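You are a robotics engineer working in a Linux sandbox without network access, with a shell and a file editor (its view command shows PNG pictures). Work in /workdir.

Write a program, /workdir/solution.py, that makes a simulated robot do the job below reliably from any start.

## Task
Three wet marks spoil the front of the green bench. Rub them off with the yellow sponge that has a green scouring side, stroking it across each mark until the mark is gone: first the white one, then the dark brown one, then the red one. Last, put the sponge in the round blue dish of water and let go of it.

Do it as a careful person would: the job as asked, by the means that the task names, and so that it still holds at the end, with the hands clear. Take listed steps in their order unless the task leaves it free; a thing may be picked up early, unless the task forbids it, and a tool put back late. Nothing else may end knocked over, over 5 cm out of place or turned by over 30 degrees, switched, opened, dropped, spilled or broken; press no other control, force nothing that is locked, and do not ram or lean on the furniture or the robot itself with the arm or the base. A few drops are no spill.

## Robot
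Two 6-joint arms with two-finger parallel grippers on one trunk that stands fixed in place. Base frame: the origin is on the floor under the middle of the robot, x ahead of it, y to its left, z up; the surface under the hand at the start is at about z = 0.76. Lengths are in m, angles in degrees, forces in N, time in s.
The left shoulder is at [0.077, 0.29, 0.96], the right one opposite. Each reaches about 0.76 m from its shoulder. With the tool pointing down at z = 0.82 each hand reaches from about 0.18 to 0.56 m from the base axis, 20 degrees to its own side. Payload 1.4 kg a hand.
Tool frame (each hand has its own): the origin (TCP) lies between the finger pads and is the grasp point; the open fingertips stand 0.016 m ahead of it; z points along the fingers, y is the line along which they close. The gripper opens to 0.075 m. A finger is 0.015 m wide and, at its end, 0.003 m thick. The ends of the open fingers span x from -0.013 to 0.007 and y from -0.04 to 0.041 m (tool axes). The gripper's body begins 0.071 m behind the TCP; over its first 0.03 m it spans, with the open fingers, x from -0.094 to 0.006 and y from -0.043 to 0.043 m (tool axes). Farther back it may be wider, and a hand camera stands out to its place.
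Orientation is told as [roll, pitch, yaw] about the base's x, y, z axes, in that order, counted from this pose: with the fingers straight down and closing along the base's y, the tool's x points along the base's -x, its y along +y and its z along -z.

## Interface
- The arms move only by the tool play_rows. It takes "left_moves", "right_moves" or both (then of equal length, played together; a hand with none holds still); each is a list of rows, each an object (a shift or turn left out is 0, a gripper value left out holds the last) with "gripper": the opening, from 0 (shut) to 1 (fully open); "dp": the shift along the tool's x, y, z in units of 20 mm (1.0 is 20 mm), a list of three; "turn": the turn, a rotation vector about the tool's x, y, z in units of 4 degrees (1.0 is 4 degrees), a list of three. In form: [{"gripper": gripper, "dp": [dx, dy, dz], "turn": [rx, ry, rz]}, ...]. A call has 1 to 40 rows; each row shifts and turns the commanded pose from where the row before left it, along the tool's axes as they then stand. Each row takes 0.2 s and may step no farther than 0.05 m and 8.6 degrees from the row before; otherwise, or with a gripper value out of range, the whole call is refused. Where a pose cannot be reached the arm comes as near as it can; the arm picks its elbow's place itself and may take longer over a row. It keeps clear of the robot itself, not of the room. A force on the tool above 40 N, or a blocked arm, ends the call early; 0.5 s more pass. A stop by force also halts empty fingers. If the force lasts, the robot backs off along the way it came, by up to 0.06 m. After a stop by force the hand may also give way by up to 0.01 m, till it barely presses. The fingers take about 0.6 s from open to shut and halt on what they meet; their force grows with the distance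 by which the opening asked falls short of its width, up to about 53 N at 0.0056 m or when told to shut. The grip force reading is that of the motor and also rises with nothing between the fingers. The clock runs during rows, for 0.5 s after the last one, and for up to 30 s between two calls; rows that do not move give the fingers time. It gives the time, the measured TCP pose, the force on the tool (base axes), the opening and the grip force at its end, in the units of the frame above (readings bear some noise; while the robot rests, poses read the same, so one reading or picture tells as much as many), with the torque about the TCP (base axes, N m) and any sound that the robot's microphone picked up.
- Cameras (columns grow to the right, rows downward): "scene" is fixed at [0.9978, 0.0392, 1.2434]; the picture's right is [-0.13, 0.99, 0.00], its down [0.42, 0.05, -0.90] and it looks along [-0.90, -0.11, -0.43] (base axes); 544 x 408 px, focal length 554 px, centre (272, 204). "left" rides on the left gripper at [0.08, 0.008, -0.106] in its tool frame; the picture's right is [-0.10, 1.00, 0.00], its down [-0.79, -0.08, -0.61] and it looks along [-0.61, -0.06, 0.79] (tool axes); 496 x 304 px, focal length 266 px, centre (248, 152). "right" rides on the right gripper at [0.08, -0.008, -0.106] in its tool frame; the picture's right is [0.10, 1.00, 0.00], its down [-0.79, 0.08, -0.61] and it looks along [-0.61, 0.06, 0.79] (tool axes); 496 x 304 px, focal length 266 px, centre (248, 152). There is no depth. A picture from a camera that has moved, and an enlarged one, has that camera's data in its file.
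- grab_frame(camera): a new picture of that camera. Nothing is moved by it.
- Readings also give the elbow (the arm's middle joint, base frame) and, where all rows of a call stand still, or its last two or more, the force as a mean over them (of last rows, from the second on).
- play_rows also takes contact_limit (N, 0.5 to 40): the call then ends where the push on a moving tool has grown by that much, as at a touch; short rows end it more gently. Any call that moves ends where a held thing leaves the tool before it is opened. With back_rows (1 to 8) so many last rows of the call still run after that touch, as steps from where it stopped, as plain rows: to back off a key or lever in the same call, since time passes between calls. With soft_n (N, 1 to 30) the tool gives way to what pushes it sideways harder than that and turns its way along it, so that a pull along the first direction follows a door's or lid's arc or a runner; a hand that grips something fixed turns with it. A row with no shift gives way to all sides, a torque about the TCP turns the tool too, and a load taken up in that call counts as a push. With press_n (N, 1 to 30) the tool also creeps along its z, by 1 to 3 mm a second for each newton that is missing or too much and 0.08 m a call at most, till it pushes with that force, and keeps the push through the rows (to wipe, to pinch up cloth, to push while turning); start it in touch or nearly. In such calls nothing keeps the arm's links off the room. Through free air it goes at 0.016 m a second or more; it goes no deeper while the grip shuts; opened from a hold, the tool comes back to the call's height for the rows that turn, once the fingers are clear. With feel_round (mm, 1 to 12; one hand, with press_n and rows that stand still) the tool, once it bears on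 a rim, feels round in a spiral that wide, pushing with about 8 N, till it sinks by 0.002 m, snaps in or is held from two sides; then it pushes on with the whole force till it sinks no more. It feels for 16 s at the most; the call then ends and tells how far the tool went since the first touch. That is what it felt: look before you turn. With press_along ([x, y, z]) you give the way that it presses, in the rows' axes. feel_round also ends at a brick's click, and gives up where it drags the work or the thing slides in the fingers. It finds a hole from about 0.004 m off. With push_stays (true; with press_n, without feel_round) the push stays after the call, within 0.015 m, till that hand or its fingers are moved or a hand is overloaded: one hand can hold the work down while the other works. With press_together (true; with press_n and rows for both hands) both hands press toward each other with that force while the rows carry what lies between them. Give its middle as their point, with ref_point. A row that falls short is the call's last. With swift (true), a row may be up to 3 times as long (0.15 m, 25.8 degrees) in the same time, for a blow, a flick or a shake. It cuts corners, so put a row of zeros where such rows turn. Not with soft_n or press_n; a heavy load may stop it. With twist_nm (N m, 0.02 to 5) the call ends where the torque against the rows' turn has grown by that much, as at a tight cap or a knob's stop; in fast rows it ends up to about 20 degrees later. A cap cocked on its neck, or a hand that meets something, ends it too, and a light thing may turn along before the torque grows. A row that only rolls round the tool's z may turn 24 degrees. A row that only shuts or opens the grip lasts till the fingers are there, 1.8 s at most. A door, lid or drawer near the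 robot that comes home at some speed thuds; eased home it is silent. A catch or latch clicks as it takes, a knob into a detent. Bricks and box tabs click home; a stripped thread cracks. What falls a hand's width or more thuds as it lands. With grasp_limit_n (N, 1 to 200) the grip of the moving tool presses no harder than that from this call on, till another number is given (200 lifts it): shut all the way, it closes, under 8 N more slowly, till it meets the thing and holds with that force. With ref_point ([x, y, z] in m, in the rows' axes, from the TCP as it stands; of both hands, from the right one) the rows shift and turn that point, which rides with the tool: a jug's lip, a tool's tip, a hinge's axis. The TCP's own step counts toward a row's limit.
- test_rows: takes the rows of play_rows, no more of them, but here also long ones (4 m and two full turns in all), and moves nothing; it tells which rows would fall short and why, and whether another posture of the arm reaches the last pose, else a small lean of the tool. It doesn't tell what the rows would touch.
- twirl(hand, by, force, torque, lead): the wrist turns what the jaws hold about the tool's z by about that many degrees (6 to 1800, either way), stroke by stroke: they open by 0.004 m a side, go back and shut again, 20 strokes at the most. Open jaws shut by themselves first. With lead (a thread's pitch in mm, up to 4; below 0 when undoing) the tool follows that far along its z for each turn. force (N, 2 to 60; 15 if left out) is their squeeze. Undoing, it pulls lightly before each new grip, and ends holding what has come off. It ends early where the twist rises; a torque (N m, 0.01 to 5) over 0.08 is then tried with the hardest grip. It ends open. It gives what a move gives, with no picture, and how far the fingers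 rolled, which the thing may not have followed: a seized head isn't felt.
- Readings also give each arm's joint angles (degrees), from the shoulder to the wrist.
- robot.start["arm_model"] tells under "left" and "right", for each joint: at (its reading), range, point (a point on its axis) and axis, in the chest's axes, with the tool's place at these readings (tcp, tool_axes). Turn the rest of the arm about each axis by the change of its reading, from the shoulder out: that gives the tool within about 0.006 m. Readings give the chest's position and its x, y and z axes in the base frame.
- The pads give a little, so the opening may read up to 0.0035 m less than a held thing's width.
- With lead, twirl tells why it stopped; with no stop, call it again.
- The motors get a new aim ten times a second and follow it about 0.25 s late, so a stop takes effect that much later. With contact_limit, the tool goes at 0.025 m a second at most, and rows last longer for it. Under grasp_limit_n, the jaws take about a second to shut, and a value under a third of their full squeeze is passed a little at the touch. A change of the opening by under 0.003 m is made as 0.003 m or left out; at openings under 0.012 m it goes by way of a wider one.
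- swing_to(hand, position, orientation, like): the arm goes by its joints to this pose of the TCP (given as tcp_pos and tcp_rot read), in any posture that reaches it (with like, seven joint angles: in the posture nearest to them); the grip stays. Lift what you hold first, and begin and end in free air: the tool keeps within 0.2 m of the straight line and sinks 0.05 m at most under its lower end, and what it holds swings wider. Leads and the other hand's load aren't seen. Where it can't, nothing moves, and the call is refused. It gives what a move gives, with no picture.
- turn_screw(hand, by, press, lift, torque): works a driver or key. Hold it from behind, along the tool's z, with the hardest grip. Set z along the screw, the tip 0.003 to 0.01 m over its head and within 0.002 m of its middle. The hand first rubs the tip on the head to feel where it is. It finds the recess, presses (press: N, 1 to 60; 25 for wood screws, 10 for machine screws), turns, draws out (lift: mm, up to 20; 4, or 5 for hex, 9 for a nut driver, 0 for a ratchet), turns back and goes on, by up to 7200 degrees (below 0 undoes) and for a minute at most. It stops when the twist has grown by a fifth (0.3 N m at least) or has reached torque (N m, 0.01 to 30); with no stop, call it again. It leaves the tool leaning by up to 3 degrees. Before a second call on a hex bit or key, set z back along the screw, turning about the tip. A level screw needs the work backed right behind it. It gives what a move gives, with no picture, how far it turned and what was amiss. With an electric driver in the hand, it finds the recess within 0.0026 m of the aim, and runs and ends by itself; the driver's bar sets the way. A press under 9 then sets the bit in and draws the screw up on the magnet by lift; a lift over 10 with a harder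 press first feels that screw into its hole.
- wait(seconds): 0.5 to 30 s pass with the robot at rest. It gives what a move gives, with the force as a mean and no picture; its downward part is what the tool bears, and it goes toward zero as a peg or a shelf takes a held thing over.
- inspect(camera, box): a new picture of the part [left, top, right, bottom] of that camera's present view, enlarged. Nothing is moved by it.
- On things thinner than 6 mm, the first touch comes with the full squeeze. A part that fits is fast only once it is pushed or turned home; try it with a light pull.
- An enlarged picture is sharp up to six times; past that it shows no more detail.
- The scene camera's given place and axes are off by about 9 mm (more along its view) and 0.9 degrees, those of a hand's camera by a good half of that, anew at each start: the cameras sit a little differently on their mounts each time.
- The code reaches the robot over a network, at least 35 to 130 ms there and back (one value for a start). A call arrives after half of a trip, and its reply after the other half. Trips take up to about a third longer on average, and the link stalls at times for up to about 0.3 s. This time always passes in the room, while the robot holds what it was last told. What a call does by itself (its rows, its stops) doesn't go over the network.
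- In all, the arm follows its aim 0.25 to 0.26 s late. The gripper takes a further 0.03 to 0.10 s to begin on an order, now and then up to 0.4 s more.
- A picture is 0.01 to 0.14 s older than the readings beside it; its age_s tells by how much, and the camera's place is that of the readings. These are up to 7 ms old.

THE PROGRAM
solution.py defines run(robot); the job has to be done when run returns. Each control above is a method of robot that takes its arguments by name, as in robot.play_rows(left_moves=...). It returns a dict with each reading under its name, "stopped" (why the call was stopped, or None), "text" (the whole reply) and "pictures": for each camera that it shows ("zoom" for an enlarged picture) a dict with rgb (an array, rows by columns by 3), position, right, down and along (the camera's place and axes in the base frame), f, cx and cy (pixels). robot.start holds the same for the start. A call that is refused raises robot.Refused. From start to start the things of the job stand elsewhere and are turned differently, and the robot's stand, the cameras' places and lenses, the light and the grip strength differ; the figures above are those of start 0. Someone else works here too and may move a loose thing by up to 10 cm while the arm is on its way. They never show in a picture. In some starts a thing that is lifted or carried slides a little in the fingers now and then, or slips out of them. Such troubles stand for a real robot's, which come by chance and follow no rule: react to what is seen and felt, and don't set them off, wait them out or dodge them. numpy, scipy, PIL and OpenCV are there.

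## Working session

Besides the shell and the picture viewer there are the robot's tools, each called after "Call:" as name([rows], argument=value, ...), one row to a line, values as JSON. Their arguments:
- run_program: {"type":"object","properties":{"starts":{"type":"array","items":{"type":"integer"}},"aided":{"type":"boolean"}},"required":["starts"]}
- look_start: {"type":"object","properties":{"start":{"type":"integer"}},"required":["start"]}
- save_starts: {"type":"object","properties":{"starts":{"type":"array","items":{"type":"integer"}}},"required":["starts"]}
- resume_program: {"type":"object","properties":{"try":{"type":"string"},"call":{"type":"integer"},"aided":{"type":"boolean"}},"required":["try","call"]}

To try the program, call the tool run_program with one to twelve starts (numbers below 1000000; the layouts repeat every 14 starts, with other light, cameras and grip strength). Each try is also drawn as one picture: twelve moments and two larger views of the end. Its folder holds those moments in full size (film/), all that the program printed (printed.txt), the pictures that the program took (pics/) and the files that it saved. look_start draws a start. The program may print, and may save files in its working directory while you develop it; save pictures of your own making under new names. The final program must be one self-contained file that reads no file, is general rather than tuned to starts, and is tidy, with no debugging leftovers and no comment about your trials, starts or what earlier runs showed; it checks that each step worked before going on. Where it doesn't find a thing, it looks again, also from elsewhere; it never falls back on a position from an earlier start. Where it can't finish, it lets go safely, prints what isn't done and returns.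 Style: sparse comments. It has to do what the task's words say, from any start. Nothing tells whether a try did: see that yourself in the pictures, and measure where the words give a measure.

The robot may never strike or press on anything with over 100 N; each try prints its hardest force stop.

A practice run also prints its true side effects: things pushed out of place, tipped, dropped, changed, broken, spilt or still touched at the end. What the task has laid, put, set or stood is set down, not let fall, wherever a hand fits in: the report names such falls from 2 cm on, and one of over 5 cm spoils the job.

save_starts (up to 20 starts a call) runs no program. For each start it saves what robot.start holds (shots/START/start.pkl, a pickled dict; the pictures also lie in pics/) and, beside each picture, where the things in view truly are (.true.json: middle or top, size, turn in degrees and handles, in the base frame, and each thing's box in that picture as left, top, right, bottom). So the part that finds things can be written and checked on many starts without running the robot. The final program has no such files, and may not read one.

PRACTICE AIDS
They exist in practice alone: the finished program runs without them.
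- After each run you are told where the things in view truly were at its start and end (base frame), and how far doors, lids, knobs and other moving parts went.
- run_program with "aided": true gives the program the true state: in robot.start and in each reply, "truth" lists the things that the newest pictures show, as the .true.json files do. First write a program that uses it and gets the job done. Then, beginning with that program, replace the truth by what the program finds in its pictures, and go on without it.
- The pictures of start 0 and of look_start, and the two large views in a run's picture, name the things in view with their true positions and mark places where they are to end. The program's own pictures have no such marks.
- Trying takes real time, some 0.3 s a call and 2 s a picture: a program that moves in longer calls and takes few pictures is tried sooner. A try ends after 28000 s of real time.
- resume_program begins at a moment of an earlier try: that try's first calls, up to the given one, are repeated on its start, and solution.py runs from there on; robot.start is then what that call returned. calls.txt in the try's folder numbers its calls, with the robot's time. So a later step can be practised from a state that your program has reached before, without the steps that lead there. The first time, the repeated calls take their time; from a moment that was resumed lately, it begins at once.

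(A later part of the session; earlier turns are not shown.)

```bash
cd /workdir; sed -n 1,420p src/d_job.py
```

```text
class Watch:
    """The view of one place from the hand that does not hold the sponge."""

    def __init__(self, arm, place, eye):
        self.arm, self.eye = arm, eye
        self.aim(place)

    def aim(self, place):
        self.place = at_height(place, BENCH_Z)
        self.whole = self.arm.look(self.place, self.eye)

    def zoom(self):
        uv = project(self.whole, self.place + np.r_[circle(0.125), circle(0.1, 0.1)])
        size = self.whole["rgb"].shape[1::-1]
        return self.arm.picture(np.r_[uv.min(0), uv.max(0)].clip(0, size * 2).astype(int).tolist())

    def patch(self):
        x, y = self.place[:2]
        patch = Patch(self.zoom(), (x - 0.1, x + 0.1, y - 0.1, y + 0.1), 0.001)  # dev
        dev_patch("", patch)  # dev
        return patch  # dev
        return Patch(self.zoom(), (x - 0.1, x + 0.1, y - 0.1, y + 0.1), 0.001)


# ---------------------------------------------------------------- the job

class Job:
    def __init__(self, robot):
        self.robot = robot
        self.arms = [Arm(robot, "left"), Arm(robot, "right")]
        self.todo, self.traces = list(ORDER) + ["dish"], []
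        self.places = {}
        self.balance, self.dish_in_scene = Balance(), None
        self.rubbed = dict.fromkeys(ORDER, 0)
        self.holder, self.lie = None, "flat"
        self.setbacks = self.in_vain = 0
        self.troubles = (Trouble, robot.Refused, ValueError, cv2.error)

    def other(self, arm):
        return self.arms[arm is self.arms[0]]

    def do(self):
        upset = False
        while self.todo and self.setbacks < 20:
            dev_state(self)  # dev
            try:
                if upset:
                    self.regroup()
                upset = False
                self.step()
                self.todo.pop(0)
                self.in_vain = 0
            except self.troubles as trouble:
                dev("TROUBLE", trouble)  # dev
                print("setback:", trouble)
                upset = True
                self.setbacks += 1
                self.in_vain += 1

    def step(self):
        if not self.places:
            self.survey(ORDER + ("sponge", "dish"))
        self.follow_dish()
        if self.todo[0] != "dish":
            self.wipe(self.hand_for_next(), self.todo[0])
        elif not self.stowed():
            self.stow(self.hand_for_next())
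            if not self.stowed():
                raise Trouble("the sponge is not in the dish")

    def regroup(self):
        holder = self.holder
        if holder and not holder.tighten():
            self.places["sponge"], self.holder = at_height(holder.held_at, BENCH_Z), None
        for arm in self.arms:
            if arm is not self.holder and arm.width < 0.07:
                arm.grip(1)
            if arm.pose[2] < GRIP_Z + 0.04:
                arm.move(np.r_[arm.pose[:2], GRIP_Z + 0.06, arm.pose[3:]], step=0.012)
        if holder:
            self.other(holder).park()

    def leave(self):
        """Let go of whatever is still held and take both hands out of the way."""
        def let_go():
            if self.holder:
                self.lay_down(self.holder, [])

        def let_go_here():
            if self.holder:
                with suppress(*self.troubles):
                    self.touch_down(self.holder, self.holder.floor)
                self.holder.grip(1)

        for action in (self.regroup, let_go, let_go_here, *(arm.park for arm in self.arms)):
            with suppress(*self.troubles):
                action()

    # Finding things

    def scene(self):
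        return self.balance(self.robot.grab_frame(camera="scene")["pictures"]["scene"])

    def survey(self, names):
        views = []
        for eye, targets in SURVEY:
            for arm in self.arms:
                for target in targets if arm is not self.holder else ():
                    pic = arm.look(*np.array([target, eye]) * [1, arm.sign, 1])
                    views.append((pic, 0.07, sightings(pic)))
            pic = self.scene()
            dev_seen({})  # dev
            places = locate(views + [(pic, 0.02, sightings(pic))])
            dev("survey", places)  # dev
            if all(name in places for name in names):
                self.places.update({name: places[name] for name in names})
                if "dish" in names:
                    self.dish_in_scene = find_dish(pic)
                return
        self.setbacks += 3
        raise Trouble("could not find: " + ", ".join(name for name in names if name not in places))

    def follow_dish(self):
        """Take over any shift of the dish that the fixed camera shows; tells whether there was one."""
        before, seen = self.dish_in_scene, find_dish(self.scene())
        dev_seen({})  # dev
        moved = before is not None and seen is not None and apart(seen, before) > 0.015
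        if moved:
            dev("dish shifted", seen - before)  # dev
            self.places["dish"] = self.places["dish"] + seen - before
        if moved or before is None:
            self.dish_in_scene = seen
        return moved

    def look_for_sponge(self, arm):
        """The sponge as this hand's camera sees it from near by."""
        self.other(arm).park()
        for swing, tilt, distance in ((0, 40, 0.27), (0, 40, 0.4), (-arm.sign * 35, 35, 0.36)):
            place = self.places["sponge"]
            line = turn(0, -tilt, arm.outward(place) + swing) @ [0, 0, -distance]
            sponge = find_sponge(arm.look(place, place - line))
            if sponge:
                self.places["sponge"] = at_height(sponge.place, BENCH_Z)
                if sponge.seen > 0.8:
                    return sponge
        if sponge:
            return sponge
        arm.park()
        self.survey(("sponge",))
        raise Trouble("the sponge was not where it was last seen")

    # Choosing hands and poses

    def room(self, pose):
        """Gap between the hand's camera or body and the dish."""
        points = pose[:3] + HAND[:, :3] @ tool_axes(pose).T
        beside = apart(points, self.places["dish"]) - DISH_RIM - 0.035
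        return (np.maximum(beside, points[:, 2] - BENCH_Z - DISH_HEIGHT) - HAND[:, 3]).min()

    def best_stance(self, arm, name, tilt):
        """The margin of the easiest pose for holding the sponge on a place, and that pose."""
        place, best = self.places[name] + arm.bias, (-np.inf, None)
        for swing in (0, 15, -15, 30, -30, 45, -45):
            pose = arm.holding(stance(place, GRIP_Z, arm.outward(place) + swing, tilt))
            ease = min(arm.spare(pose), 0.05 if name == "dish" else 0.02 + self.room(pose))
            if ease > best[0] + 0.003:
                best = ease, pose
            if ease >= 0.05:
                break
        return best

    def best_grasp(self, arm, place, yaw, errands):
        """The margin of the easiest pose for taking a sponge that lies so, and that pose."""
        best = (-np.inf, None)
        for tilt in TILTS:
            later = min([self.best_stance(arm, name, tilt)[0] for name in errands], default=0.05)
            nearer = arm.outward(place) + wrap(yaw - arm.outward(place), 180)
            for heading in (nearer, nearer - 180 * np.sign(nearer - arm.outward(place))):
                pose = stance(place, GRIP_Z, heading, tilt)
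                way = [shifted(pose, ahead, 0, up - APPROACH[-1][1]) for ahead, up in APPROACH]
                ease = min(min(arm.spare(p), 0.02 + self.room(p)) for p in way)
                ease -= sum(0.02 for p in arm.failed_grasps
                            if apart(p, pose) < 0.03 and np.abs(p - pose).max() < 8)
                score = ease + min(later, 0.05) - (ease < 0.01)
                if score > best[0] + 0.005:
                    best = score, ease, pose
        return best[1:]

    def best_tilt(self, arm, name):
        """The least strain of a hand at a place, a new grip counted in, and the lean for that."""
        def strain(tilt):
            ease = self.best_stance(arm, name, tilt)[0]
            regrip = arm is self.holder and tilt != arm.tilt
            return 35 * (0.05 - ease) + 2 * (ease < 0.02) + 10 * (ease < 0.005) + 1.5 * regrip

        return min((strain(tilt), tilt) for tilt in TILTS)

    def share_out(self, sponge=None):
        """Which hand takes the sponge up and to each place still to do, with few changes of hands."""
        def strain(arm, name):
            if name != "sponge":
                return self.best_tilt(arm, name)[0]
            ease = self.best_grasp(arm, sponge.place, sponge.yaw, [])[0]
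            return 12 * (0.05 - ease) + 10 * (ease < 0.005)

        names = (["sponge"] if sponge else []) + self.todo
        strains = {(arm, name): strain(arm, name) for arm in self.arms for name in names}

        def cost(hands):
            chain = hands if sponge else (self.holder,) + hands
            changes = sum(1.5 - 0.2 * k for k in range(1, len(chain)) if chain[k] is not chain[k - 1])
            return changes + sum(strains[pair] for pair in zip(hands, names))

        hands = min(product(self.arms, repeat=len(names)), key=cost)
        dev("share", [(n, h.side, round(strains[h, n], 2), round(strains[self.other(h), n], 2)) for h, n in zip(hands, names)])  # dev
        return dict(zip(names, hands))

    def hand_for_next(self):
        """The hand for the next place, with the sponge well in it."""
        if not self.holder:
            self.take(min(self.arms, key=lambda arm: apart(arm.base, self.places["sponge"])))
        hands, name = self.share_out(), self.todo[0]
        arm = hands[name]
        if (self.holder is not arm or self.best_tilt(arm, name)[1] != arm.tilt
                or self.slid(arm) or self.in_vain % 4 == 3):
            self.lay_down(arm, [name for name in self.todo if hands[name] is arm])
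            self.take(arm)
        if self.holder is not arm:
            raise Trouble("the sponge did not change hands")
        return arm

    # Taking and leaving the sponge

    def take(self, looker):
        sponge = self.look_for_sponge(looker)
        hands = self.share_out(sponge)
        arm = hands["sponge"]
        if arm is not looker:
            sponge = self.look_for_sponge(arm)
        errands = [name for name in self.todo if hands[name] is arm]
        ease, grasp = self.best_grasp(arm, sponge.place, sponge.yaw, errands)
        dev("pick", arm.side, sponge.lie, sponge.place, sponge.yaw, ease, grasp)  # dev
        if sponge.lie == "edge" or ease < 0:
            self.nudge(arm, sponge)
            raise Trouble("the sponge lay badly for taking")
        arm.failed_grasps.append(grasp)
        self.approach(arm, sponge, grasp)
        arm.grip(SQUEEZE)
        arm.tilt, arm.held_at = -grasp[4], arm.pose[:3]
        arm.floor = arm.pose[2] if arm.pose[2] < GRIP_Z + 0.035 else GRIP_Z + 0.01
        arm.askew = arm.pose[3:5] - grasp[3:5]
        self.holder, self.lie, self.in_vain = arm, sponge.lie, 0
        dev_truth("gripped", arm)  # dev
        arm.held_view = arm.sponge_in_view()
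        arm.move(shifted(arm.command, up=0.045), step=0.012)
        self.check_hold(arm)
        arm.failed_grasps.clear()

    def nudge(self, arm, sponge):
        """Push over a sponge on edge, or draw round one that lies badly, never toward the dish."""
        along, across = turn(yaw=sponge.yaw).T[:2]
        outward, dish = sponge.place - arm.base, self.places["dish"]
        gap = apart(sponge.place, dish)
        along, across = np.copysign(1, -along @ outward) * along, np.copysign(1, across @ outward) * across
        aim, z = (0 * along, BENCH_Z + 0.06) if sponge.lie == "edge" else (0.03 * along, GRIP_Z)
        for swing, tilt in product((0, 180, 30, -30, 150, -150, 60, -60, 120, -120), TILTS):
            side = turn(yaw=swing) @ across
            start, end = sponge.place + aim + np.outer([0.06 + 0.035 * abs(side @ along), -0.025], side)
            track = [stance(p, z, arm.outward(start), tilt) for p in np.linspace(start, end, 5)]
            if (apart(sponge.place - 0.07 * side, dish) > min(0.15, gap + 0.02)
                    and apart(track, dish).min() > min(DISH_RIM + 0.025, gap - 0.008)
                    and min(map(self.room, track)) > -0.02
                    and arm.reaches(shifted(track[0], up=0.05), 0.005) and arm.reaches(track[-1])):
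                break
        else:
            raise Trouble("the sponge is out of reach")
        dev("nudge", swing, tilt, track[0], track[-1])  # dev
        arm.grip(0)
        if arm.travel(shifted(track[0], up=0.05), z + 0.08):
            arm.settle(track[0], 0.005, tries=3)
            arm.move(arm.command + track[-1] - track[0], step=0.008)
            arm.move(shifted(arm.command, up=0.07), step=0.012)

    def approach(self, arm, sponge, grasp):
        """Bring the open fingers round the sponge, steering by the hand's camera."""
        if not arm.travel(shifted(grasp, APPROACH[0][0], 0, APPROACH[0][1]), GRIP_Z + 0.1):
            raise Trouble("the way to the sponge is blocked")
        centre, axes = sponge.place, turn(yaw=grasp[5])
        for stage, (ahead, up) in enumerate(APPROACH):
            close = stage > 1
            for attempt in range(4):
                level = turn(yaw=bearing(axes[:, 0])) @ axes.T
                shift = level @ (centre + axes @ [ahead, 0, up] - arm.pose[:3])
                dev("servo", stage, attempt, turn(yaw=-grasp[5]) @ shift)  # dev
                within = [0.007, 0.003, 0.004] if close else 0.012
                if attempt and np.all(np.abs(turn(yaw=-grasp[5]) @ shift) < within):
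                    break
                if stage or attempt:
                    goal = np.r_[arm.pose[:3] + shift, angles(axes @ turn(0, grasp[4], 0))]
                    arm.settle(goal, 0.003 if close else 0.008, tries=2)
                fit = self.refit(arm, sponge.lie, centre, axes, close)
                if apart(fit.centre, centre) > (0.025 if stage else 0.06):
                    self.places["sponge"] = at_height(fit.place, BENCH_Z)
                    raise Trouble("the sponge has moved")
                centre, axes = fit.centre, fit.axes

    def refit(self, arm, lie, centre, axes, close):
        pic = arm.picture()
        colours = Colours(pic)
        mask = sponge_mask(pic, colours)
        if mask is None:
            raise Trouble("the sponge is out of sight")
        fit = None if close else Sponge(pic, colours, mask, lie, (centre, bearing(axes[:, 0])))
        if close or not fit.sound:
            fit = Sponge(pic, colours, mask, lie, (centre, 0), known_axes=axes)
        dev("refit", fit.centre, angles(fit.axes), round(fit.match, 2), round(fit.seen, 2), round(fit.cost, 2), fit.sound)  # dev
        if not fit.sound or fit.match < (0.4 if close else 0.65):
            raise Trouble("the sponge does not lie as it did")
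        return fit

    def check_hold(self, arm):
        if not arm.holds():
            dev_truth("lost", arm)  # dev
            raise Trouble("the hand does not feel the sponge")
        arm.held_at = arm.pose[:3]

    def slid(self, arm):
        """Whether the sponge no longer sits in the fingers as it was taken."""
        same = overlap(arm.sponge_in_view(), arm.held_view)
        dev("overlap", round(same, 2), arm.squeeze, arm.width)  # dev
        return same < 0.5 or arm.squeeze < 5

    def carry(self, arm, goal):
        """Take the sponge to a pose, low over the bench but clear of the dish."""
        way = np.linspace(arm.command, goal, 8)
        near = any(apart(p, self.places["dish"]) < 0.17 or self.room(p) < 0.02 for p in way)
        arrived = arm.travel(goal, arm.floor + (0.085 if near else 0.045))
        self.check_hold(arm)
        if not arrived:
            raise Trouble("the way is blocked")

    def touch_down(self, arm, level):
        """Lower the sponge till the hand stops following; gives the hand's lag in free air."""
        arm.move(shifted(arm.command, up=level + 0.02 - arm.pose[2]), step=0.006)
        lag = 0.006
        while True:
            before = arm.pose[2]
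            if before < level - 0.04 or not arm.move(shifted(arm.command, up=-0.008), step=0.005):
                raise Trouble("the sponge did not come to rest where it should")
            self.check_hold(arm)
            behind, above = arm.pose[2] - arm.command[2], arm.pose[2] - level
            dev("lowering", arm.pose[2], behind, lag, level, DEV["reply"][arm.side + "_force"])  # dev
            if before - arm.pose[2] > 0.0068:
                lag = np.clip(behind, 0.005, 0.02)
            elif behind > lag + 0.007 + np.clip(above - 0.008, 0, 0.01):
                break
        dev_truth("touch", arm)  # dev
        if above > 0.028:
            raise Trouble("something is under the sponge")
        return lag

    def set_down(self, arm, level):
        for _ in range(3):
            self.touch_down(arm, level)
            # The joints' slack is taken up before opening, or a finger would swerve into the sponge
            rest = arm.pose[2]
            while arm.pose[2] < rest + 0.003 and arm.command[2] < rest + 0.03:
                if not arm.move(shifted(arm.command, up=0.005), step=0.005):
                    break
            self.check_hold(arm)
            dev_truth("release", arm)  # dev
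            arm.grip(1)
            self.places["sponge"], self.holder = at_height(arm.pose[:3] - arm.bias, BENCH_Z), None
            low, views = arm.command, []
            for up in (0.03, 0.055):
                arm.move(shifted(low, up=up), step=0.006)
                views.append(arm.picture())
            if not still_between_fingers(*views):
                break
            arm.move(shifted(low, up=-0.01), step=0.006)
            arm.grip(SQUEEZE)
            self.holder = arm
            arm.move(shifted(low, up=0.02), step=0.006)
        else:
            raise Trouble("the sponge clings to a finger")
        arm.move(shifted(low, up=0.1), step=0.015)

    def free_spot(self, giver, taker, errands):
        """A pose that leaves the sponge on clear bench, where the taker can get it."""
        known = np.array([p[:2] for p in self.places.values()], np.float32)
        marks = [self.places[name] for name in self.todo[:-1]]
        low, high = known.min(0) - 0.03, known.max(0) + 0.03
        spots = [np.array([x, y, BENCH_Z]) for x in np.arange(low[0], high[0], 0.02)
                 for y in np.arange(low[1], high[1], 0.02)
                 if cv2.pointPolygonTest(cv2.convexHull(known), (x, y), True) > -0.025]
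        spots = [p for p in spots if apart(p, self.places["dish"]) > 0.175]
        spots.sort(key=lambda p: max(apart(p, giver.base), apart(p, taker.base)))
        best = (-np.inf, None)
        for spot, swing in product(spots, (0, 20, -20, 40, -40)):
            heading = (giver.outward(spot) + taker.outward(spot)) / 2 + swing
            pose = stance(spot, GRIP_Z, heading, giver.tilt)
            lane = [shifted(pose, ahead) for ahead in (0.02, -0.02, -0.07)]
            ease = min([apart(p, mark) - 0.055 for p in lane for mark in marks] + [0.02 + self.room(pose)])
            if ease > best[0]:
                ease = min(ease, giver.spare(shifted(pose, up=0.05)))
            if ease > best[0]:
                ease = min(ease, self.best_grasp(taker, spot, heading, errands)[0])
            if ease > best[0]:
                best = ease, pose
            if ease > 0.035:
                break
        if best[0] < 0:
            raise Trouble("no free spot for changing the grip")
        return best[1]

    def lay_down(self, taker, errands):
        giver = self.holder
        self.other(giver).park()
```

```bash
cd /workdir; sed -n 421,900p src/d_job.py; cat dev/inject.py; cat dev/plan2.py
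```

```text
        pose = giver.holding(self.free_spot(giver, taker, errands))
        pose[:3] += giver.bias
        dev("lay down", pose)  # dev
        self.carry(giver, shifted(pose, up=0.04))
        giver.settle(shifted(pose, up=0.04), 0.006, tries=2)
        self.set_down(giver, giver.floor)

    # Steering the sponge by the other hand's camera

    def watches(self, arm, place):
        """One view of a place after the other, from wherever the hand can get to."""
        eyes = [at_height(place, BENCH_Z) + [-back, arm.sign * aside, up] for back, aside, up in WATCH_FROM]
        eyes = [eye for eye in eyes if arm.spare(arm.viewpoint(place, eye), 0.03) > 0.02
                and arm.reaches(arm.viewpoint(place, eye), -0.03)] or eyes
        for eye in np.roll(eyes, -(self.setbacks // 3), axis=0):
            yield Watch(arm, place, eye)

    def miss(self, arm, pic, target):
        """The level shift that would bring the held sponge over a place of this picture."""
        self.check_hold(arm)
        level = BENCH_Z + SPONGE[2] / 2 + max(0, arm.pose[2] - arm.floor - 0.003)
        seen = find_held_sponge(pic, self.lie, arm.pose[5], at_height(target, level))
        if seen is None:
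            raise Trouble("the sponge is not to be seen in the hand")
        dev("miss", turn(yaw=-arm.pose[5]) @ (target - seen))  # dev
        return np.r_[(target - seen)[:2], 0, 0, 0, 0]

    def line_up(self, arm, watch, target, hover):
        """Bring the hovering sponge over a watched place; gives the shift that is still missing."""
        for attempt in range(4):
            miss = self.miss(arm, watch.zoom(), target)
            if np.linalg.norm(miss) < 0.006 or attempt == 3:
                return miss
            goal = np.r_[(arm.pose + miss)[:2], hover[2:]]
            arm.settle(arm.within_reach(goal), 0.004, tries=2)

    # Wiping

    def watch_mark(self, arm, colour):
        """A view of a mark, centred on it as that camera sees it."""
        place = self.places[colour] + arm.offsets.get(colour, 0)
        for watch in self.watches(arm, place):
            for _ in range(3):
                seen = [p for name, p, _ in find_marks(watch.whole)
                        if name == colour and apart(p, place) < 0.12]
                if not seen or (self.rubbed[colour] and colour in arm.offsets):
                    break
                found = min(seen, key=lambda p: apart(p, place))
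                if apart(found, watch.place) < 0.035:
                    watch.place, arm.offsets[colour] = found, found - self.places[colour]
                    return watch
                watch.aim(found)
            if self.rubbed[colour]:
                return watch
        raise Trouble(f"the {colour} mark is not to be seen")

    def wipe(self, arm, colour):
        """Rub what shows of a mark, then its whole place till that makes no more change."""
        pose = self.best_stance(arm, colour, arm.tilt)[1]
        aside = shifted(pose, -0.055, arm.sign * 0.07, 0.08)
        self.carry(arm, aside)
        watch = self.watch_mark(self.other(arm), colour)
        others = [self.places[name] - self.places[colour] + watch.place for name in self.todo[1:-1]]
        stain = Stain(watch.patch(), watch.place, others, not self.rubbed[colour])
        spot, blind_rounds, idle_rounds = watch.place, 0, 0
        while True:
            blind = spot is None
            blind_rounds += blind
            aim = watch.place if blind else spot
            path = self.path(arm, pose, colour, aim - watch.place, ALL_OVER if blind else TO_AND_FRO)
            dev("path", colour, "clipped by", np.mean(path, 0)[:2] - (aim - watch.place)[:2], "spare", arm.spare(pose), arm.side, arm.tilt)  # dev
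            self.rub(arm, watch, pose, colour, path)
            self.carry(arm, aside)
            spot, changed = stain.remains(watch.patch(), aim)
            if spot is None and blind and (not changed or blind_rounds > 2):
                return
            if self.rubbed[colour] >= 16:
                if stain.blot:
                    raise Trouble(f"the {colour} mark has not come off")
                if spot is not None:
                    self.traces.append(f"the last trace of the {colour} mark")
                return
            idle = spot is not None and not changed and apart(spot, aim) < 0.01
            idle_rounds = idle_rounds + 1 if idle else 0
            if idle_rounds > 1:
                shift = self.farthest(pose, colour, np.zeros(3), (spot - watch.place) / 2)
                self.places[colour] = self.places[colour] + shift
                raise Trouble(f"the sponge does not get at what is left of the {colour} mark")
            if self.follow_dish() and self.room(pose) < -0.02:
                raise Trouble("the dish is in the way")

    def farthest(self, pose, colour, start, end):
        """How far the sponge may go between two shifts from a mark, short of the dish and marks to come."""
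        def clear(shift):
            for name in self.todo[1:]:
                offset = np.abs(turn(yaw=-pose[5]) @ (self.places[name] - self.places[colour] - shift))
                gap = np.linalg.norm(np.maximum(offset - np.array(SPONGE) / 2, 0)[:2])
                if gap < (DISH_RIM if name == "dish" else 0.038):
                    return False
            return np.linalg.norm(shift) < 0.095

        return next(filter(clear, np.linspace(end, start, 12)), start)

    def path(self, arm, pose, colour, spot, pattern):
        """A pattern about a spot, as shifts from the mark."""
        def reachable(shift):
            return (arm.within_reach(pose + np.r_[shift, 0, 0, 0]) - pose)[:3]

        spot = self.farthest(pose, colour, np.zeros(3), reachable(spot))
        points = [self.farthest(pose, colour, spot, spot + turn(yaw=pose[5]) @ [*end, 0]) for end in pattern]
        return [reachable(p) for p in (points if apart(points[0], spot) > 0.008 else points[1:])]

    def rub(self, arm, watch, pose, colour, path):
        """Set the sponge on a path and stroke along it. The pose for the mark is corrected in place."""
        landing = np.r_[path[0], 0, 0, 0]
        hover = shifted(pose, up=0.035) + landing
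        self.carry(arm, hover)
        self.line_up(arm, watch, watch.place + path[0], hover)
        self.rubbed[colour] += 1
        lag = self.touch_down(arm, arm.floor)
        arm.floor = arm.pose[2]
        miss = self.miss(arm, watch.zoom(), watch.place + path[0])
        if np.linalg.norm(miss) > 0.06:
            raise Trouble("the sponge is not on the mark")
        pose[:3] = (arm.pose + miss - landing)[:3]
        arm.bias = at_height(pose[:3] - self.places[colour], 0)
        # The arm is stiffer near its shoulder, so less depth gives the same push
        pressed = shifted(pose, up=-lag - PRESS * np.clip(apart(pose, arm.base) / 0.5, 0.6, 1.1))
        arm.move(np.r_[arm.command[:2], pressed[2], arm.command[3:]], step=0.004, rest=4)
        for start, end in zip(path, path[1:]):
            if apart(start, end) > 0.005:
                self.stroke(arm, pressed + np.r_[end, 0, 0, 0], end - start)
        arm.move(np.r_[arm.pose[:2], arm.floor + 0.04, pose[3:]], step=0.012)
        self.check_hold(arm)

    def stroke(self, arm, goal, way):
        """One stroke, leading by as much as friction has held the hand back that way before."""
        kind = round((bearing(way) - goal[5]) / 90) % 4
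        lead = arm.leads[kind]
        end = arm.within_reach(shifted(goal, *lead[:3]) + np.r_[0, 0, 0, lead[3:]])
        if end[2] > arm.command[2] + 0.01:
            arm.move(np.r_[arm.command[:2], end[2], arm.command[3:]], step=0.01)
        ran = arm.move(end, step=0.01)
        self.check_hold(arm)
        dev("stroke", kind, turn(yaw=-goal[5]) @ (arm.pose - goal)[:3], arm.pose[3:] - goal[3:], lead, arm.squeeze, DEV["reply"][arm.side + "_force"], ran)  # dev
        # A hand that wedges itself against the bench strokes higher from then on
        wedged = not ran or arm.force[2] > 13 or (kind == 0 and arm.pose[4] - goal[4] > 3)
        lead[2] += 0.008 if wedged else -0.0005
        if not wedged:
            behind = arm.command - arm.pose
            behind[:3] = turn(yaw=-goal[5]) @ [*behind[:2], lead[2]]
            lead += 0.7 * (behind - lead)
        lead[:] = lead.clip(LEADS[kind] - [0.012, 0.012, 0, 2, 2, 0],
                            LEADS[kind] + [0.012, 0.012, 0.02, 2, 2, 0])

    # Putting the sponge away

    def watch_dish(self, arm):
        for watch in self.watches(arm, self.places["dish"]):
            for _ in range(3):
                found = find_dish(watch.whole)
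                if found is None:
                    break
                if apart(found, watch.place) < 0.04:
                    watch.place = at_height(found, BENCH_Z)
                    return watch, found
                watch.aim(found)
        self.survey(("dish",))
        raise Trouble("the dish was not where it was last seen")

    def stow(self, arm):
        self.other(arm).park()
        hover = shifted(self.best_stance(arm, "dish", arm.tilt)[1], up=0.08)
        self.carry(arm, shifted(hover, up=0.005))
        if self.follow_dish():
            raise Trouble("the dish has moved")
        watch, dish = self.watch_dish(self.other(arm))
        arm.settle(arm.within_reach(hover), 0.004, tries=2)
        closer = find_dish(watch.zoom())
        dish = dish if closer is None else closer
        miss = self.line_up(arm, watch, dish, hover)
        dev_truth("hover", arm)  # dev
        self.places["dish"] = at_height((arm.pose + miss)[:3] - arm.bias, BENCH_Z)
        if np.linalg.norm(miss) > 0.015 or self.follow_dish():
            raise Trouble("the sponge is not over the dish")
        self.set_down(arm, arm.floor + 0.007)

    def stowed(self):
        """Whether the sponge lies in the dish, out of the hands."""
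        if self.holder or apart(self.places["sponge"], self.places["dish"]) > 0.15:
            return False
        nearer = min(self.arms, key=lambda arm: apart(arm.pose, self.places["dish"]))
        nearer.park()
        watch, dish = self.watch_dish(self.other(nearer))
        return lies_in_dish(watch.zoom(), dish)


def run(robot):
    dev_start(robot)  # dev
    job = Job(robot)
    try:  # dev
        job.do()  # dev
        job.leave()  # dev
    finally:  # dev
        dev_end(job)  # dev
    return print("not done:", job.traces + job.todo) if job.traces + job.todo else print("done")  # dev
    job.do()
    job.leave()
    undone = job.traces + job.todo
    print("not done: " + ", ".join(undone) if undone else "done")
LAYOUT = {0: (0.444, 0.137), 1: (0.448, 0.219), 2: (0.342, 0.136), 3: (0.445, 0.256), 4: (0.566, 0.155), 5: (0.511, 0.193), 6: (0.486, 0.213),
          7: (0.504, 0.185), 8: (0.56, 0.167), 9: (0.503, 0.236), 10: (0.54, 0.147), 11: (0.491, 0.206), 12: (0.538, 0.239), 13: (0.462, 0.195)}
FAULT = {}
def want(name):
    if "layout" not in FAULT:
        c = DEV["truth"]["sponge"]["centre"]
        FAULT["layout"] = min(LAYOUT, key=lambda k: apart(LAYOUT[k], c))
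        FAULT["left"] = list(PLAN.get(FAULT["layout"], ()))
    if name in FAULT["left"]:
        FAULT["left"].remove(name); dev("INJECT", name); print("inject", name)
        return True
def drop(arm):
    arm.play([{"gripper": 1}, {}, {}, {}]); arm.play([{"dp": [0, 0, -0.01]}]); arm.play([{"gripper": SQUEEZE}, {}, {}])
_carry, _look, _rub, _stow, _line = Job.carry, Job.look_for_sponge, Job.rub, Job.stow, Job.line_up
def carry(self, arm, goal):
    k = FAULT["carry", self.todo[0]] = FAULT.get(("carry", self.todo[0]), 0) + 1
    if want(f"before {self.todo[0]} {k}"): drop(arm)
    if want(f"edge {self.todo[0]} {k}"):
        p = arm.command.copy(); q = np.r_[p[:2], 0.83, 0, -20, p[5]]; arm.move(q)
        arm.move(np.r_[q[:2], 0.84, -70 * arm.sign, -10, q[5]], step=0.01); arm.move(shifted(arm.command, up=-0.028), step=0.005); dev_truth("edge", arm)
        arm.play([{"gripper": 1}, {}, {}, {}]); arm.play([{"dp": [0, 0, -0.5]}] * 6); arm.command = arm.pose.copy(); arm.move(shifted(arm.command, up=0.08)); arm.grip(SQUEEZE); arm.move(shifted(p, up=0.08))
    if self.todo[0] == "dish" and want("rim"):
        d = self.places["dish"]; v = (arm.pose[:3] - d) * [1, 1, 0]; v *= 0.075 / np.linalg.norm(v)
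        _carry(self, arm, goal + np.r_[v, 0, 0, 0]); drop(arm)
    if self.todo[0] == "dish" and want("outer rim"):
        d = self.places["dish"]; v = (arm.pose[:3] - d) * [1, 1, 0]; v *= 0.1 / np.linalg.norm(v)
        _carry(self, arm, goal + np.r_[v, 0, 0, 0]); drop(arm)
    _carry(self, arm, goal)
def look(self, arm):
    s = _look(self, arm)
    if want("sponge far"): s.place = s.place + [-0.05, 0.08, 0]
    elif want("sponge near"): s.place = s.place + [0.02, -0.035, 0]
    return s
def rub(self, arm, watch, pose, colour, path):
    _rub(self, arm, watch, pose, colour, path)
    if want("slide " + colour):
        self.touch_down(arm, arm.floor); arm.grip(0.85); arm.move(shifted(arm.command, -0.02, 0, 0.012), step=0.005); arm.grip(SQUEEZE)
        arm.move(shifted(arm.command, up=0.04), step=0.01)
def stow(self, arm):
    if want("dish"):
        self.places["dish"] = self.places["dish"] + [0.06, 0.07, 0]
        if self.dish_in_scene is not None: self.dish_in_scene = self.dish_in_scene + [0.06, 0.07, 0]
    if want("dish unseen"): self.places["dish"] = self.places["dish"] + [-0.06, 0.07, 0]
    _stow(self, arm)
Job.carry, Job.look_for_sponge, Job.rub, Job.stow = carry, look, rub, stow
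_grasp = Job.best_grasp
def best_grasp(self, arm, place, yaw, errands):
    r = _grasp(self, arm, place, yaw, errands)
    return (-1, r[1]) if errands and want("across") else r
Job.best_grasp = best_grasp
_check = Job.check_hold
def check_hold(self, arm):
    k = FAULT["check", self.todo[0]] = FAULT.get(("check", self.todo[0]), 0) + 1
    if want(f"slack {self.todo[0]} {k}"):
        arm.play([{"gripper": 0.6}, {}])
    _check(self, arm)
Job.check_hold = check_hold
PLAN = {12: ["sponge far", "before brown 1"], 6: ["slack white 1", "slack brown 9", "slack dish 1"], 1: ["slack white 10", "slack red 2", "slack dish 6"],
        5: ["slack dish 3", "slack dish 7"]}
```

```bash
cd /workdir; cat src/z_dev.py; ls runs | tail -30; cat dev/margins.py; cat dev/check.py
```

```text
import pickle, time, json
np.set_printoptions(precision=4, suppress=True, linewidth=220, legacy="1.25" if np.__version__ > "2" else False)
DEV = {"pics": [], "patches": [], "bench": [], "n": 0, "t": 0, "reply": None}
def dev(*a):
    print(f"[{DEV['n']} {DEV['t']}]", *a, file=DEV["f"], flush=True)
def dev_start(robot):
    DEV["f"] = open("log.txt", "w"); DEV["robot"] = robot; DEV["t0"] = time.time()
    DEV["truth"] = {x["name"]: x for x in robot.start.get("truth", [])}
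def dev_seen(reply):
    DEV["n"] += 1; DEV["t"] = reply.get("time_s", DEV["t"]); DEV["reply"] = reply
    for x in reply.get("truth", []):
        old = DEV["truth"].get(x["name"])
        if old and "dish" in x["name"] and apart(old["centre"], x["centre"]) > 0.004:
            dev("DISH MOVED", old["centre"], x["centre"])
        DEV["truth"][x["name"]] = x
def dev_reply(arm, reply):
    dev_seen(reply)
    if reply["stopped"] or "out of reach" in reply["text"]:
        dev("STOP", arm.side, reply["stopped"], [l for l in reply["text"].split("\n") if "reach" in l], arm.command, arm.pose, arm.width, arm.squeeze)
    extra = [k for k in reply if not k.startswith(("left_", "right_", "chest", "text", "time", "truth", "pict", "stop", "left joints", "right joints"))]
    if extra: dev("EXTRA", {k: reply[k] for k in extra})
def dev_picture(arm, reply, pic):
    dev_seen(reply)
    DEV["pics"].append((DEV["n"], arm.side, pic, arm.pose.copy(), reply.get("truth")))
def dev_truth(tag, arm):
    out = ""
    if DEV["truth"]:
        r = DEV["robot"].grab_frame(camera=arm.side); dev_seen(r)
        DEV["pics"].append((DEV["n"], arm.side + " " + tag, r["pictures"][arm.side], arm.pose.copy(), r.get("truth")))
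        s = DEV["truth"].get("sponge"); d = [x for k, x in DEV["truth"].items() if "dish" in k]
        if s:
            c = np.array(s["corners"])
            out = f"sponge {s['centre']} zs {c[:, 2]} rel {turn(yaw=-arm.pose[5]) @ (np.array(s['centre']) - arm.pose[:3])} dish-sponge {(np.array(d[0]['centre']) - s['centre'])[:2] if d else None}"
    dev(tag, arm.side, arm.pose, "err", (arm.pose - arm.command)[:3], arm.width, arm.squeeze, out)
def dev_patch(colour, patch):
    DEV["patches"].append((DEV["n"], colour, DEV["pics"][-1][2], patch.points[0, 0], patch.points[-1, -1]))
def dev_end(job):
    dev("END", job.todo, job.setbacks, round(time.time() - DEV["t0"]))
    dev_bench(job)
    pickle.dump({k: DEV[k] for k in ("pics", "patches", "bench")}, open("log.pkl", "wb"))
def dev_state(job):
    a=lambda v: v.tolist() if isinstance(v,np.ndarray) else v
    st={"todo":job.todo,"places":{k:a(v) for k,v in job.places.items()},"dish_in_scene":a(job.dish_in_scene),"rubbed":job.rubbed,"holder":job.holder and job.holder.side,"lie":job.lie,
        "arms":[{k:a(getattr(m,k)) for k in ("command","pose","width","squeeze","bias","tilt","askew","floor","held_at","leads")}|{"tips":[a(t) for t in m.tips],"offsets":{k:a(v) for k,v in m.offsets.items()}} for m in job.arms]}
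    open("states.txt","a").write(f"{DEV['n']} {json.dumps(st, default=float)}\n")
def dev_bench(job):
    ps = [job.places[c] for c in ORDER if c in job.places]
    if len(ps) < 3 or job.holder: return
    c = np.mean(ps, 0); arm = job.arms[0]
    with suppress(Trouble):
        w = Watch(arm, c, c + [-0.22, 0.08, 0.38])
        for dx, dy in ((-.09, -.1), (-.09, .1), (.09, -.1), (.09, .1)):
            w.aim(c + [dx, dy, 0]); pic = w.zoom()
            DEV["bench"].append((pic, w.place))
        arm.park()
042_start3009
042_start3010
042_start3011
042_start3012
042_start3013
042_start3014
042_start3015
042_start3016
042_start3017
042_start3018
042_start3019
043_start3016
044_start3015
044_start3016
044_start3019
044_start3021
045_start3010
045_start3016
045_start3030
046_start252
046_start256
046_start258
046_start259
046_start263
046_start264
047_start264
048_start264
048_start267
048_start271
048_start272
import sys,re,glob,pickle,numpy as np
sys.path.insert(0,'/workdir')
import solution as S
from numpy import array
class R:
    Refused=Exception
for lay in range(14):
    logs=[p for p in sorted(glob.glob('runs/0[34]*_start*/log.txt')) if int(re.search(r'start(\d+)',p).group(1))%14==lay]
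    P=[]
    for p in logs:
        m=re.search(r'survey (\{.*\})',open(p).read())
        if m:
            d=eval(m.group(1))
            if len(d)==5: P.append(d)
    places={k:np.median([d[k] for d in P],0) for k in P[0]}
    R.start=pickle.load(open(f'shots/{lay}/start.pkl','rb'))
    job=S.Job(R); job.places=places
    out=f'{lay:2d} n={len(P)} '
    for name in S.ORDER+('dish',):
        out+=f' | {name[0]} '+' '.join('/'.join(f'{1000*job.best_stance(a,name,t)[0]:4.0f}' for t in S.TILTS) for a in job.arms)
    print(out)
"""Top-down patches of each mark before and after, from the pics/ folder of any run."""
import sys,glob,json,os,cv2,numpy as np
sys.path.insert(0,'/workdir')
from PIL import Image
def load(p):
    j=json.load(open(p[:-4]+'.json')); d={k:np.array(v) if isinstance(v,list) else v for k,v in j.items()}
    d['rgb']=np.array(Image.open(p).convert('RGB')); return d
def project(pic,P):
    d=P-pic['position']; z=np.maximum(d@pic['along'],1e-3)
    return np.stack([pic['cx']+pic['f']*(d@pic['right'])/z,pic['cy']+pic['f']*(d@pic['down'])/z],-1)
rows=[]
for d in sys.argv[2:]:
    F=sorted(glob.glob(f'runs/{d}/pics/*.png'),key=lambda p:int(os.path.basename(p).split('_')[0]))
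    groups=[];cur=[]
    for p in F:
        if 'zoom' in p: cur.append(p)
        elif 'scene' not in p and cur: groups.append(cur); cur=[]
    if cur: groups.append(cur)
    ims=[]
    for g in groups:
        for p in ([g[0],g[-1]] if len(g)>1 else g):
            pic=load(p); h,w=pic['rgb'].shape[:2]
            if len(g)>4 or p==groups[-1][-1]:
                r=pic['along']+((w/2-pic['cx'])*pic['right']+(h*.56-pic['cy'])*pic['down'])/pic['f']
                c=pic['position']+r*(0.76-pic['position'][2])/r[2]
                x,y=np.meshgrid(np.linspace(-.11,.11,250),np.linspace(-.11,.11,250),indexing='ij')
                uv=(project(pic,np.stack([x+c[0],y+c[1],x*0+.76],-1))-.5).astype(np.float32)
                im=cv2.remap(pic['rgb'],uv[...,0],uv[...,1],cv2.INTER_LINEAR)[...,::-1].copy()
                cv2.putText(im,d[9:]+' '+os.path.basename(p)[:3],(2,14),0,.5,(0,255,255),1); ims.append(im)
    rows.append(ims)
W=max(map(len,rows))
cv2.imwrite(sys.argv[1],np.vstack([np.hstack(r+[r[0]*0]*(W-len(r))) for r in rows]))
```

```bash
cd /workdir; python - <<'E'
import glob,json,numpy as np
A={'left':[], 'right':[]}
for p in sorted(glob.glob('runs/0[234]*_start*/states.txt')):
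    seen=set()
    for l in open(p):
        st=json.loads(l.split(' ',1)[1])
        for side,m in zip(('left','right'),st['arms']):
            if m['tilt'] and (side,tuple(m['askew'])) not in seen:
                seen.add((side,tuple(m['askew'])))
                A[side].append(m['askew']+[m['tilt'],m['floor']]+m['bias'][:2])
for s in A:
    a=np.array(A[s]); print(s,len(a)); print(np.percentile(a,[5,25,50,75,95],axis=0).round(3))
    for t in (20,30,40): 
        b=a[a[:,2]==t]; print(t,len(b),np.median(b,0).round(3) if len(b) else '')
E
grep -h -E "share|path|pick|TROUBLE" runs/048_start264/log.txt | cut -c1-230
```

```text
left 127
[[-1.02e+01 -2.87e+00  3.00e+01  7.77e-01 -2.30e-02 -1.40e-02]
 [-1.80e+00  0.00e+00  4.00e+01  7.85e-01 -7.00e-03 -4.00e-03]
 [-7.00e-01  1.60e+00  4.00e+01  7.89e-01 -1.00e-03 -0.00e+00]
 [ 1.60e+00  3.15e+00  4.00e+01  7.95e-01  4.00e-03  2.00e-03]
 [ 3.50e+00  5.17e+00  4.00e+01  8.04e-01  1.70e-02  7.00e-03]]
20 4 [-5.00e-01  3.85e+00  2.00e+01  7.86e-01  1.60e-02 -4.00e-03]
30 22 [ 1.60e+00  2.60e+00  3.00e+01  7.88e-01 -6.00e-03 -1.00e-03]
40 101 [-1.     1.3   40.     0.789 -0.     0.   ]
right 26
[[-3.650e+00 -3.375e+00  2.000e+01  7.850e-01 -1.200e-02 -1.100e-02]
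 [-1.700e+00  6.000e-01  4.000e+01  7.880e-01 -2.000e-03 -3.000e-03]
 [-9.500e-01  2.850e+00  4.000e+01  7.910e-01  0.000e+00  0.000e+00]
 [ 6.750e-01  3.400e+00  4.000e+01  7.940e-01  4.000e-03  2.000e-03]
 [ 2.350e+00  4.050e+00  4.000e+01  8.000e-01  9.000e-03  4.000e-03]]
20 4 [ 0.15   3.25  20.     0.789  0.     0.   ]
30 1 [2.40e+00 3.40e+00 3.00e+01 7.93e-01 1.00e-03 1.00e-03]
40 21 [-1.3   2.4  40.    0.79  0.    0.  ]
[14 15.6] share [('sponge', 'left', 0.0, 11.86), ('white', 'left', 0.0, 14.8), ('brown', 'left', 0.18, 3.4), ('red', 'left', 0.0, 0.0), ('dish', 'right', 0.0, 14.1)]
[14 15.6] pick left flat [0.4687 0.3252 0.7755] 30.772860260176618 0.05 [  0.4687   0.3252   0.7865   0.     -40.      30.7729]
[16 20.5] TROUBLE the sponge has moved
[21 24.9] share [('sponge', 'left', 0.0, 11.38), ('white', 'left', 0.0, 14.8), ('brown', 'left', 0.18, 3.4), ('red', 'left', 0.0, 0.0), ('dish', 'right', 0.0, 14.1)]
[21 24.9] pick left flat [0.5154 0.2458 0.7755] 30.128552714269755 0.05 [  0.5154   0.2458   0.7865   0.     -40.      30.1286]
[39 42.2] share [('white', 'left', 0.0, 14.8), ('brown', 'left', 0.88, 3.4), ('red', 'left', 0.0, 0.0), ('dish', 'right', 0.0, 14.62)]
[44 48.9] path white clipped by [ 0.0015 -0.0004] spare 0.05 left 40.0
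[64 71.5] path white clipped by [ 0.0015 -0.0004] spare 0.05 left 40.0
[82 94.0] path white clipped by [ 0.0057 -0.0017] spare 0.05 left 40.0
[101 117.0] path white clipped by [0.0007 0.0015] spare 0.05 left 40.0
[123 143.8] share [('brown', 'left', 3.4, 3.4), ('red', 'left', 0.0, 0.0), ('dish', 'right', 0.0, 15.15)]
[129 150.9] TROUBLE the hand does not feel the sponge
[138 161.9] share [('sponge', 'left', 0.0, 11.92), ('brown', 'left', 3.4, 3.4), ('red', 'left', 0.0, 0.0), ('dish', 'right', 0.0, 15.15)]
[138 161.9] pick left flat [0.5231 0.2381 0.7755] -13.265886036561373 0.05 [  0.5231   0.2381   0.7865   0.     -40.     -13.2659]
[155 177.4] share [('brown', 'right', 3.4, 13.75), ('red', 'right', 0.0, 0.0), ('dish', 'right', 0.0, 15.5)]
[200 227.8] share [('sponge', 'right', 0.0, 0.0), ('brown', 'right', 3.4, 13.75), ('red', 'right', 0.0, 0.0), ('dish', 'right', 0.0, 15.5)]
[200 227.8] pick right flat [ 0.4871 -0.0219  0.7755] 2.8331465717682285 0.05 [  0.4871  -0.0219   0.7865   0.     -40.       2.8331]
[219 246.5] path brown clipped by [-0.0228 -0.0138] spare -0.004999999999999998 right 40.0
[242 269.0] path brown clipped by [-0.0234 -0.0126] spare -0.014999999999999998 right 40.0
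[260 289.5] path brown clipped by [-0.0488 -0.0296] spare -0.014999999999999998 right 40.0
[279 312.1] path brown clipped by [-0.0494 -0.0302] spare -0.014999999999999998 right 40.0
[297 334.1] path brown clipped by [-0.0487 -0.0298] spare -0.014999999999999998 right 40.0
[314 355.9] TROUBLE the sponge does not get at what is left of the brown mark
[316 358.8] share [('brown', 'right', 14.62, 13.75), ('red', 'right', 0.18, 0.0), ('dish', 'right', 0.0, 15.5)]
[321 364.8] path brown clipped by [-0.0398 -0.024 ] spare -0.024999999999999998 right 40.0
[342 388.3] path brown clipped by [-0.0445 -0.0269] spare -0.024999999999999998 right 40.0
[363 414.5] share [('red', 'right', 0.18, 0.0), ('dish', 'right', 0.0, 15.5)]
[368 420.1] path red clipped by [0.0012 0.0011] spare 0.045 right 40.0
[386 444.5] path red clipped by [0.0012 0.0011] spare 0.04 right 40.0
[404 469.5] path red clipped by [0.0012 0.0011] spare 0.04 right 40.0
[424 495.0] path red clipped by [0.0012 0.0011] spare 0.045 right 40.0
[443 520.1] path red clipped by [0.0006 0.0006] spare 0.04 right 40.0
[466 548.6] path red clipped by [-0.0015 -0.0013] spare 0.04 right 40.0
[493 581.2] share [('dish', 'right', 0.0, 15.5)]
```

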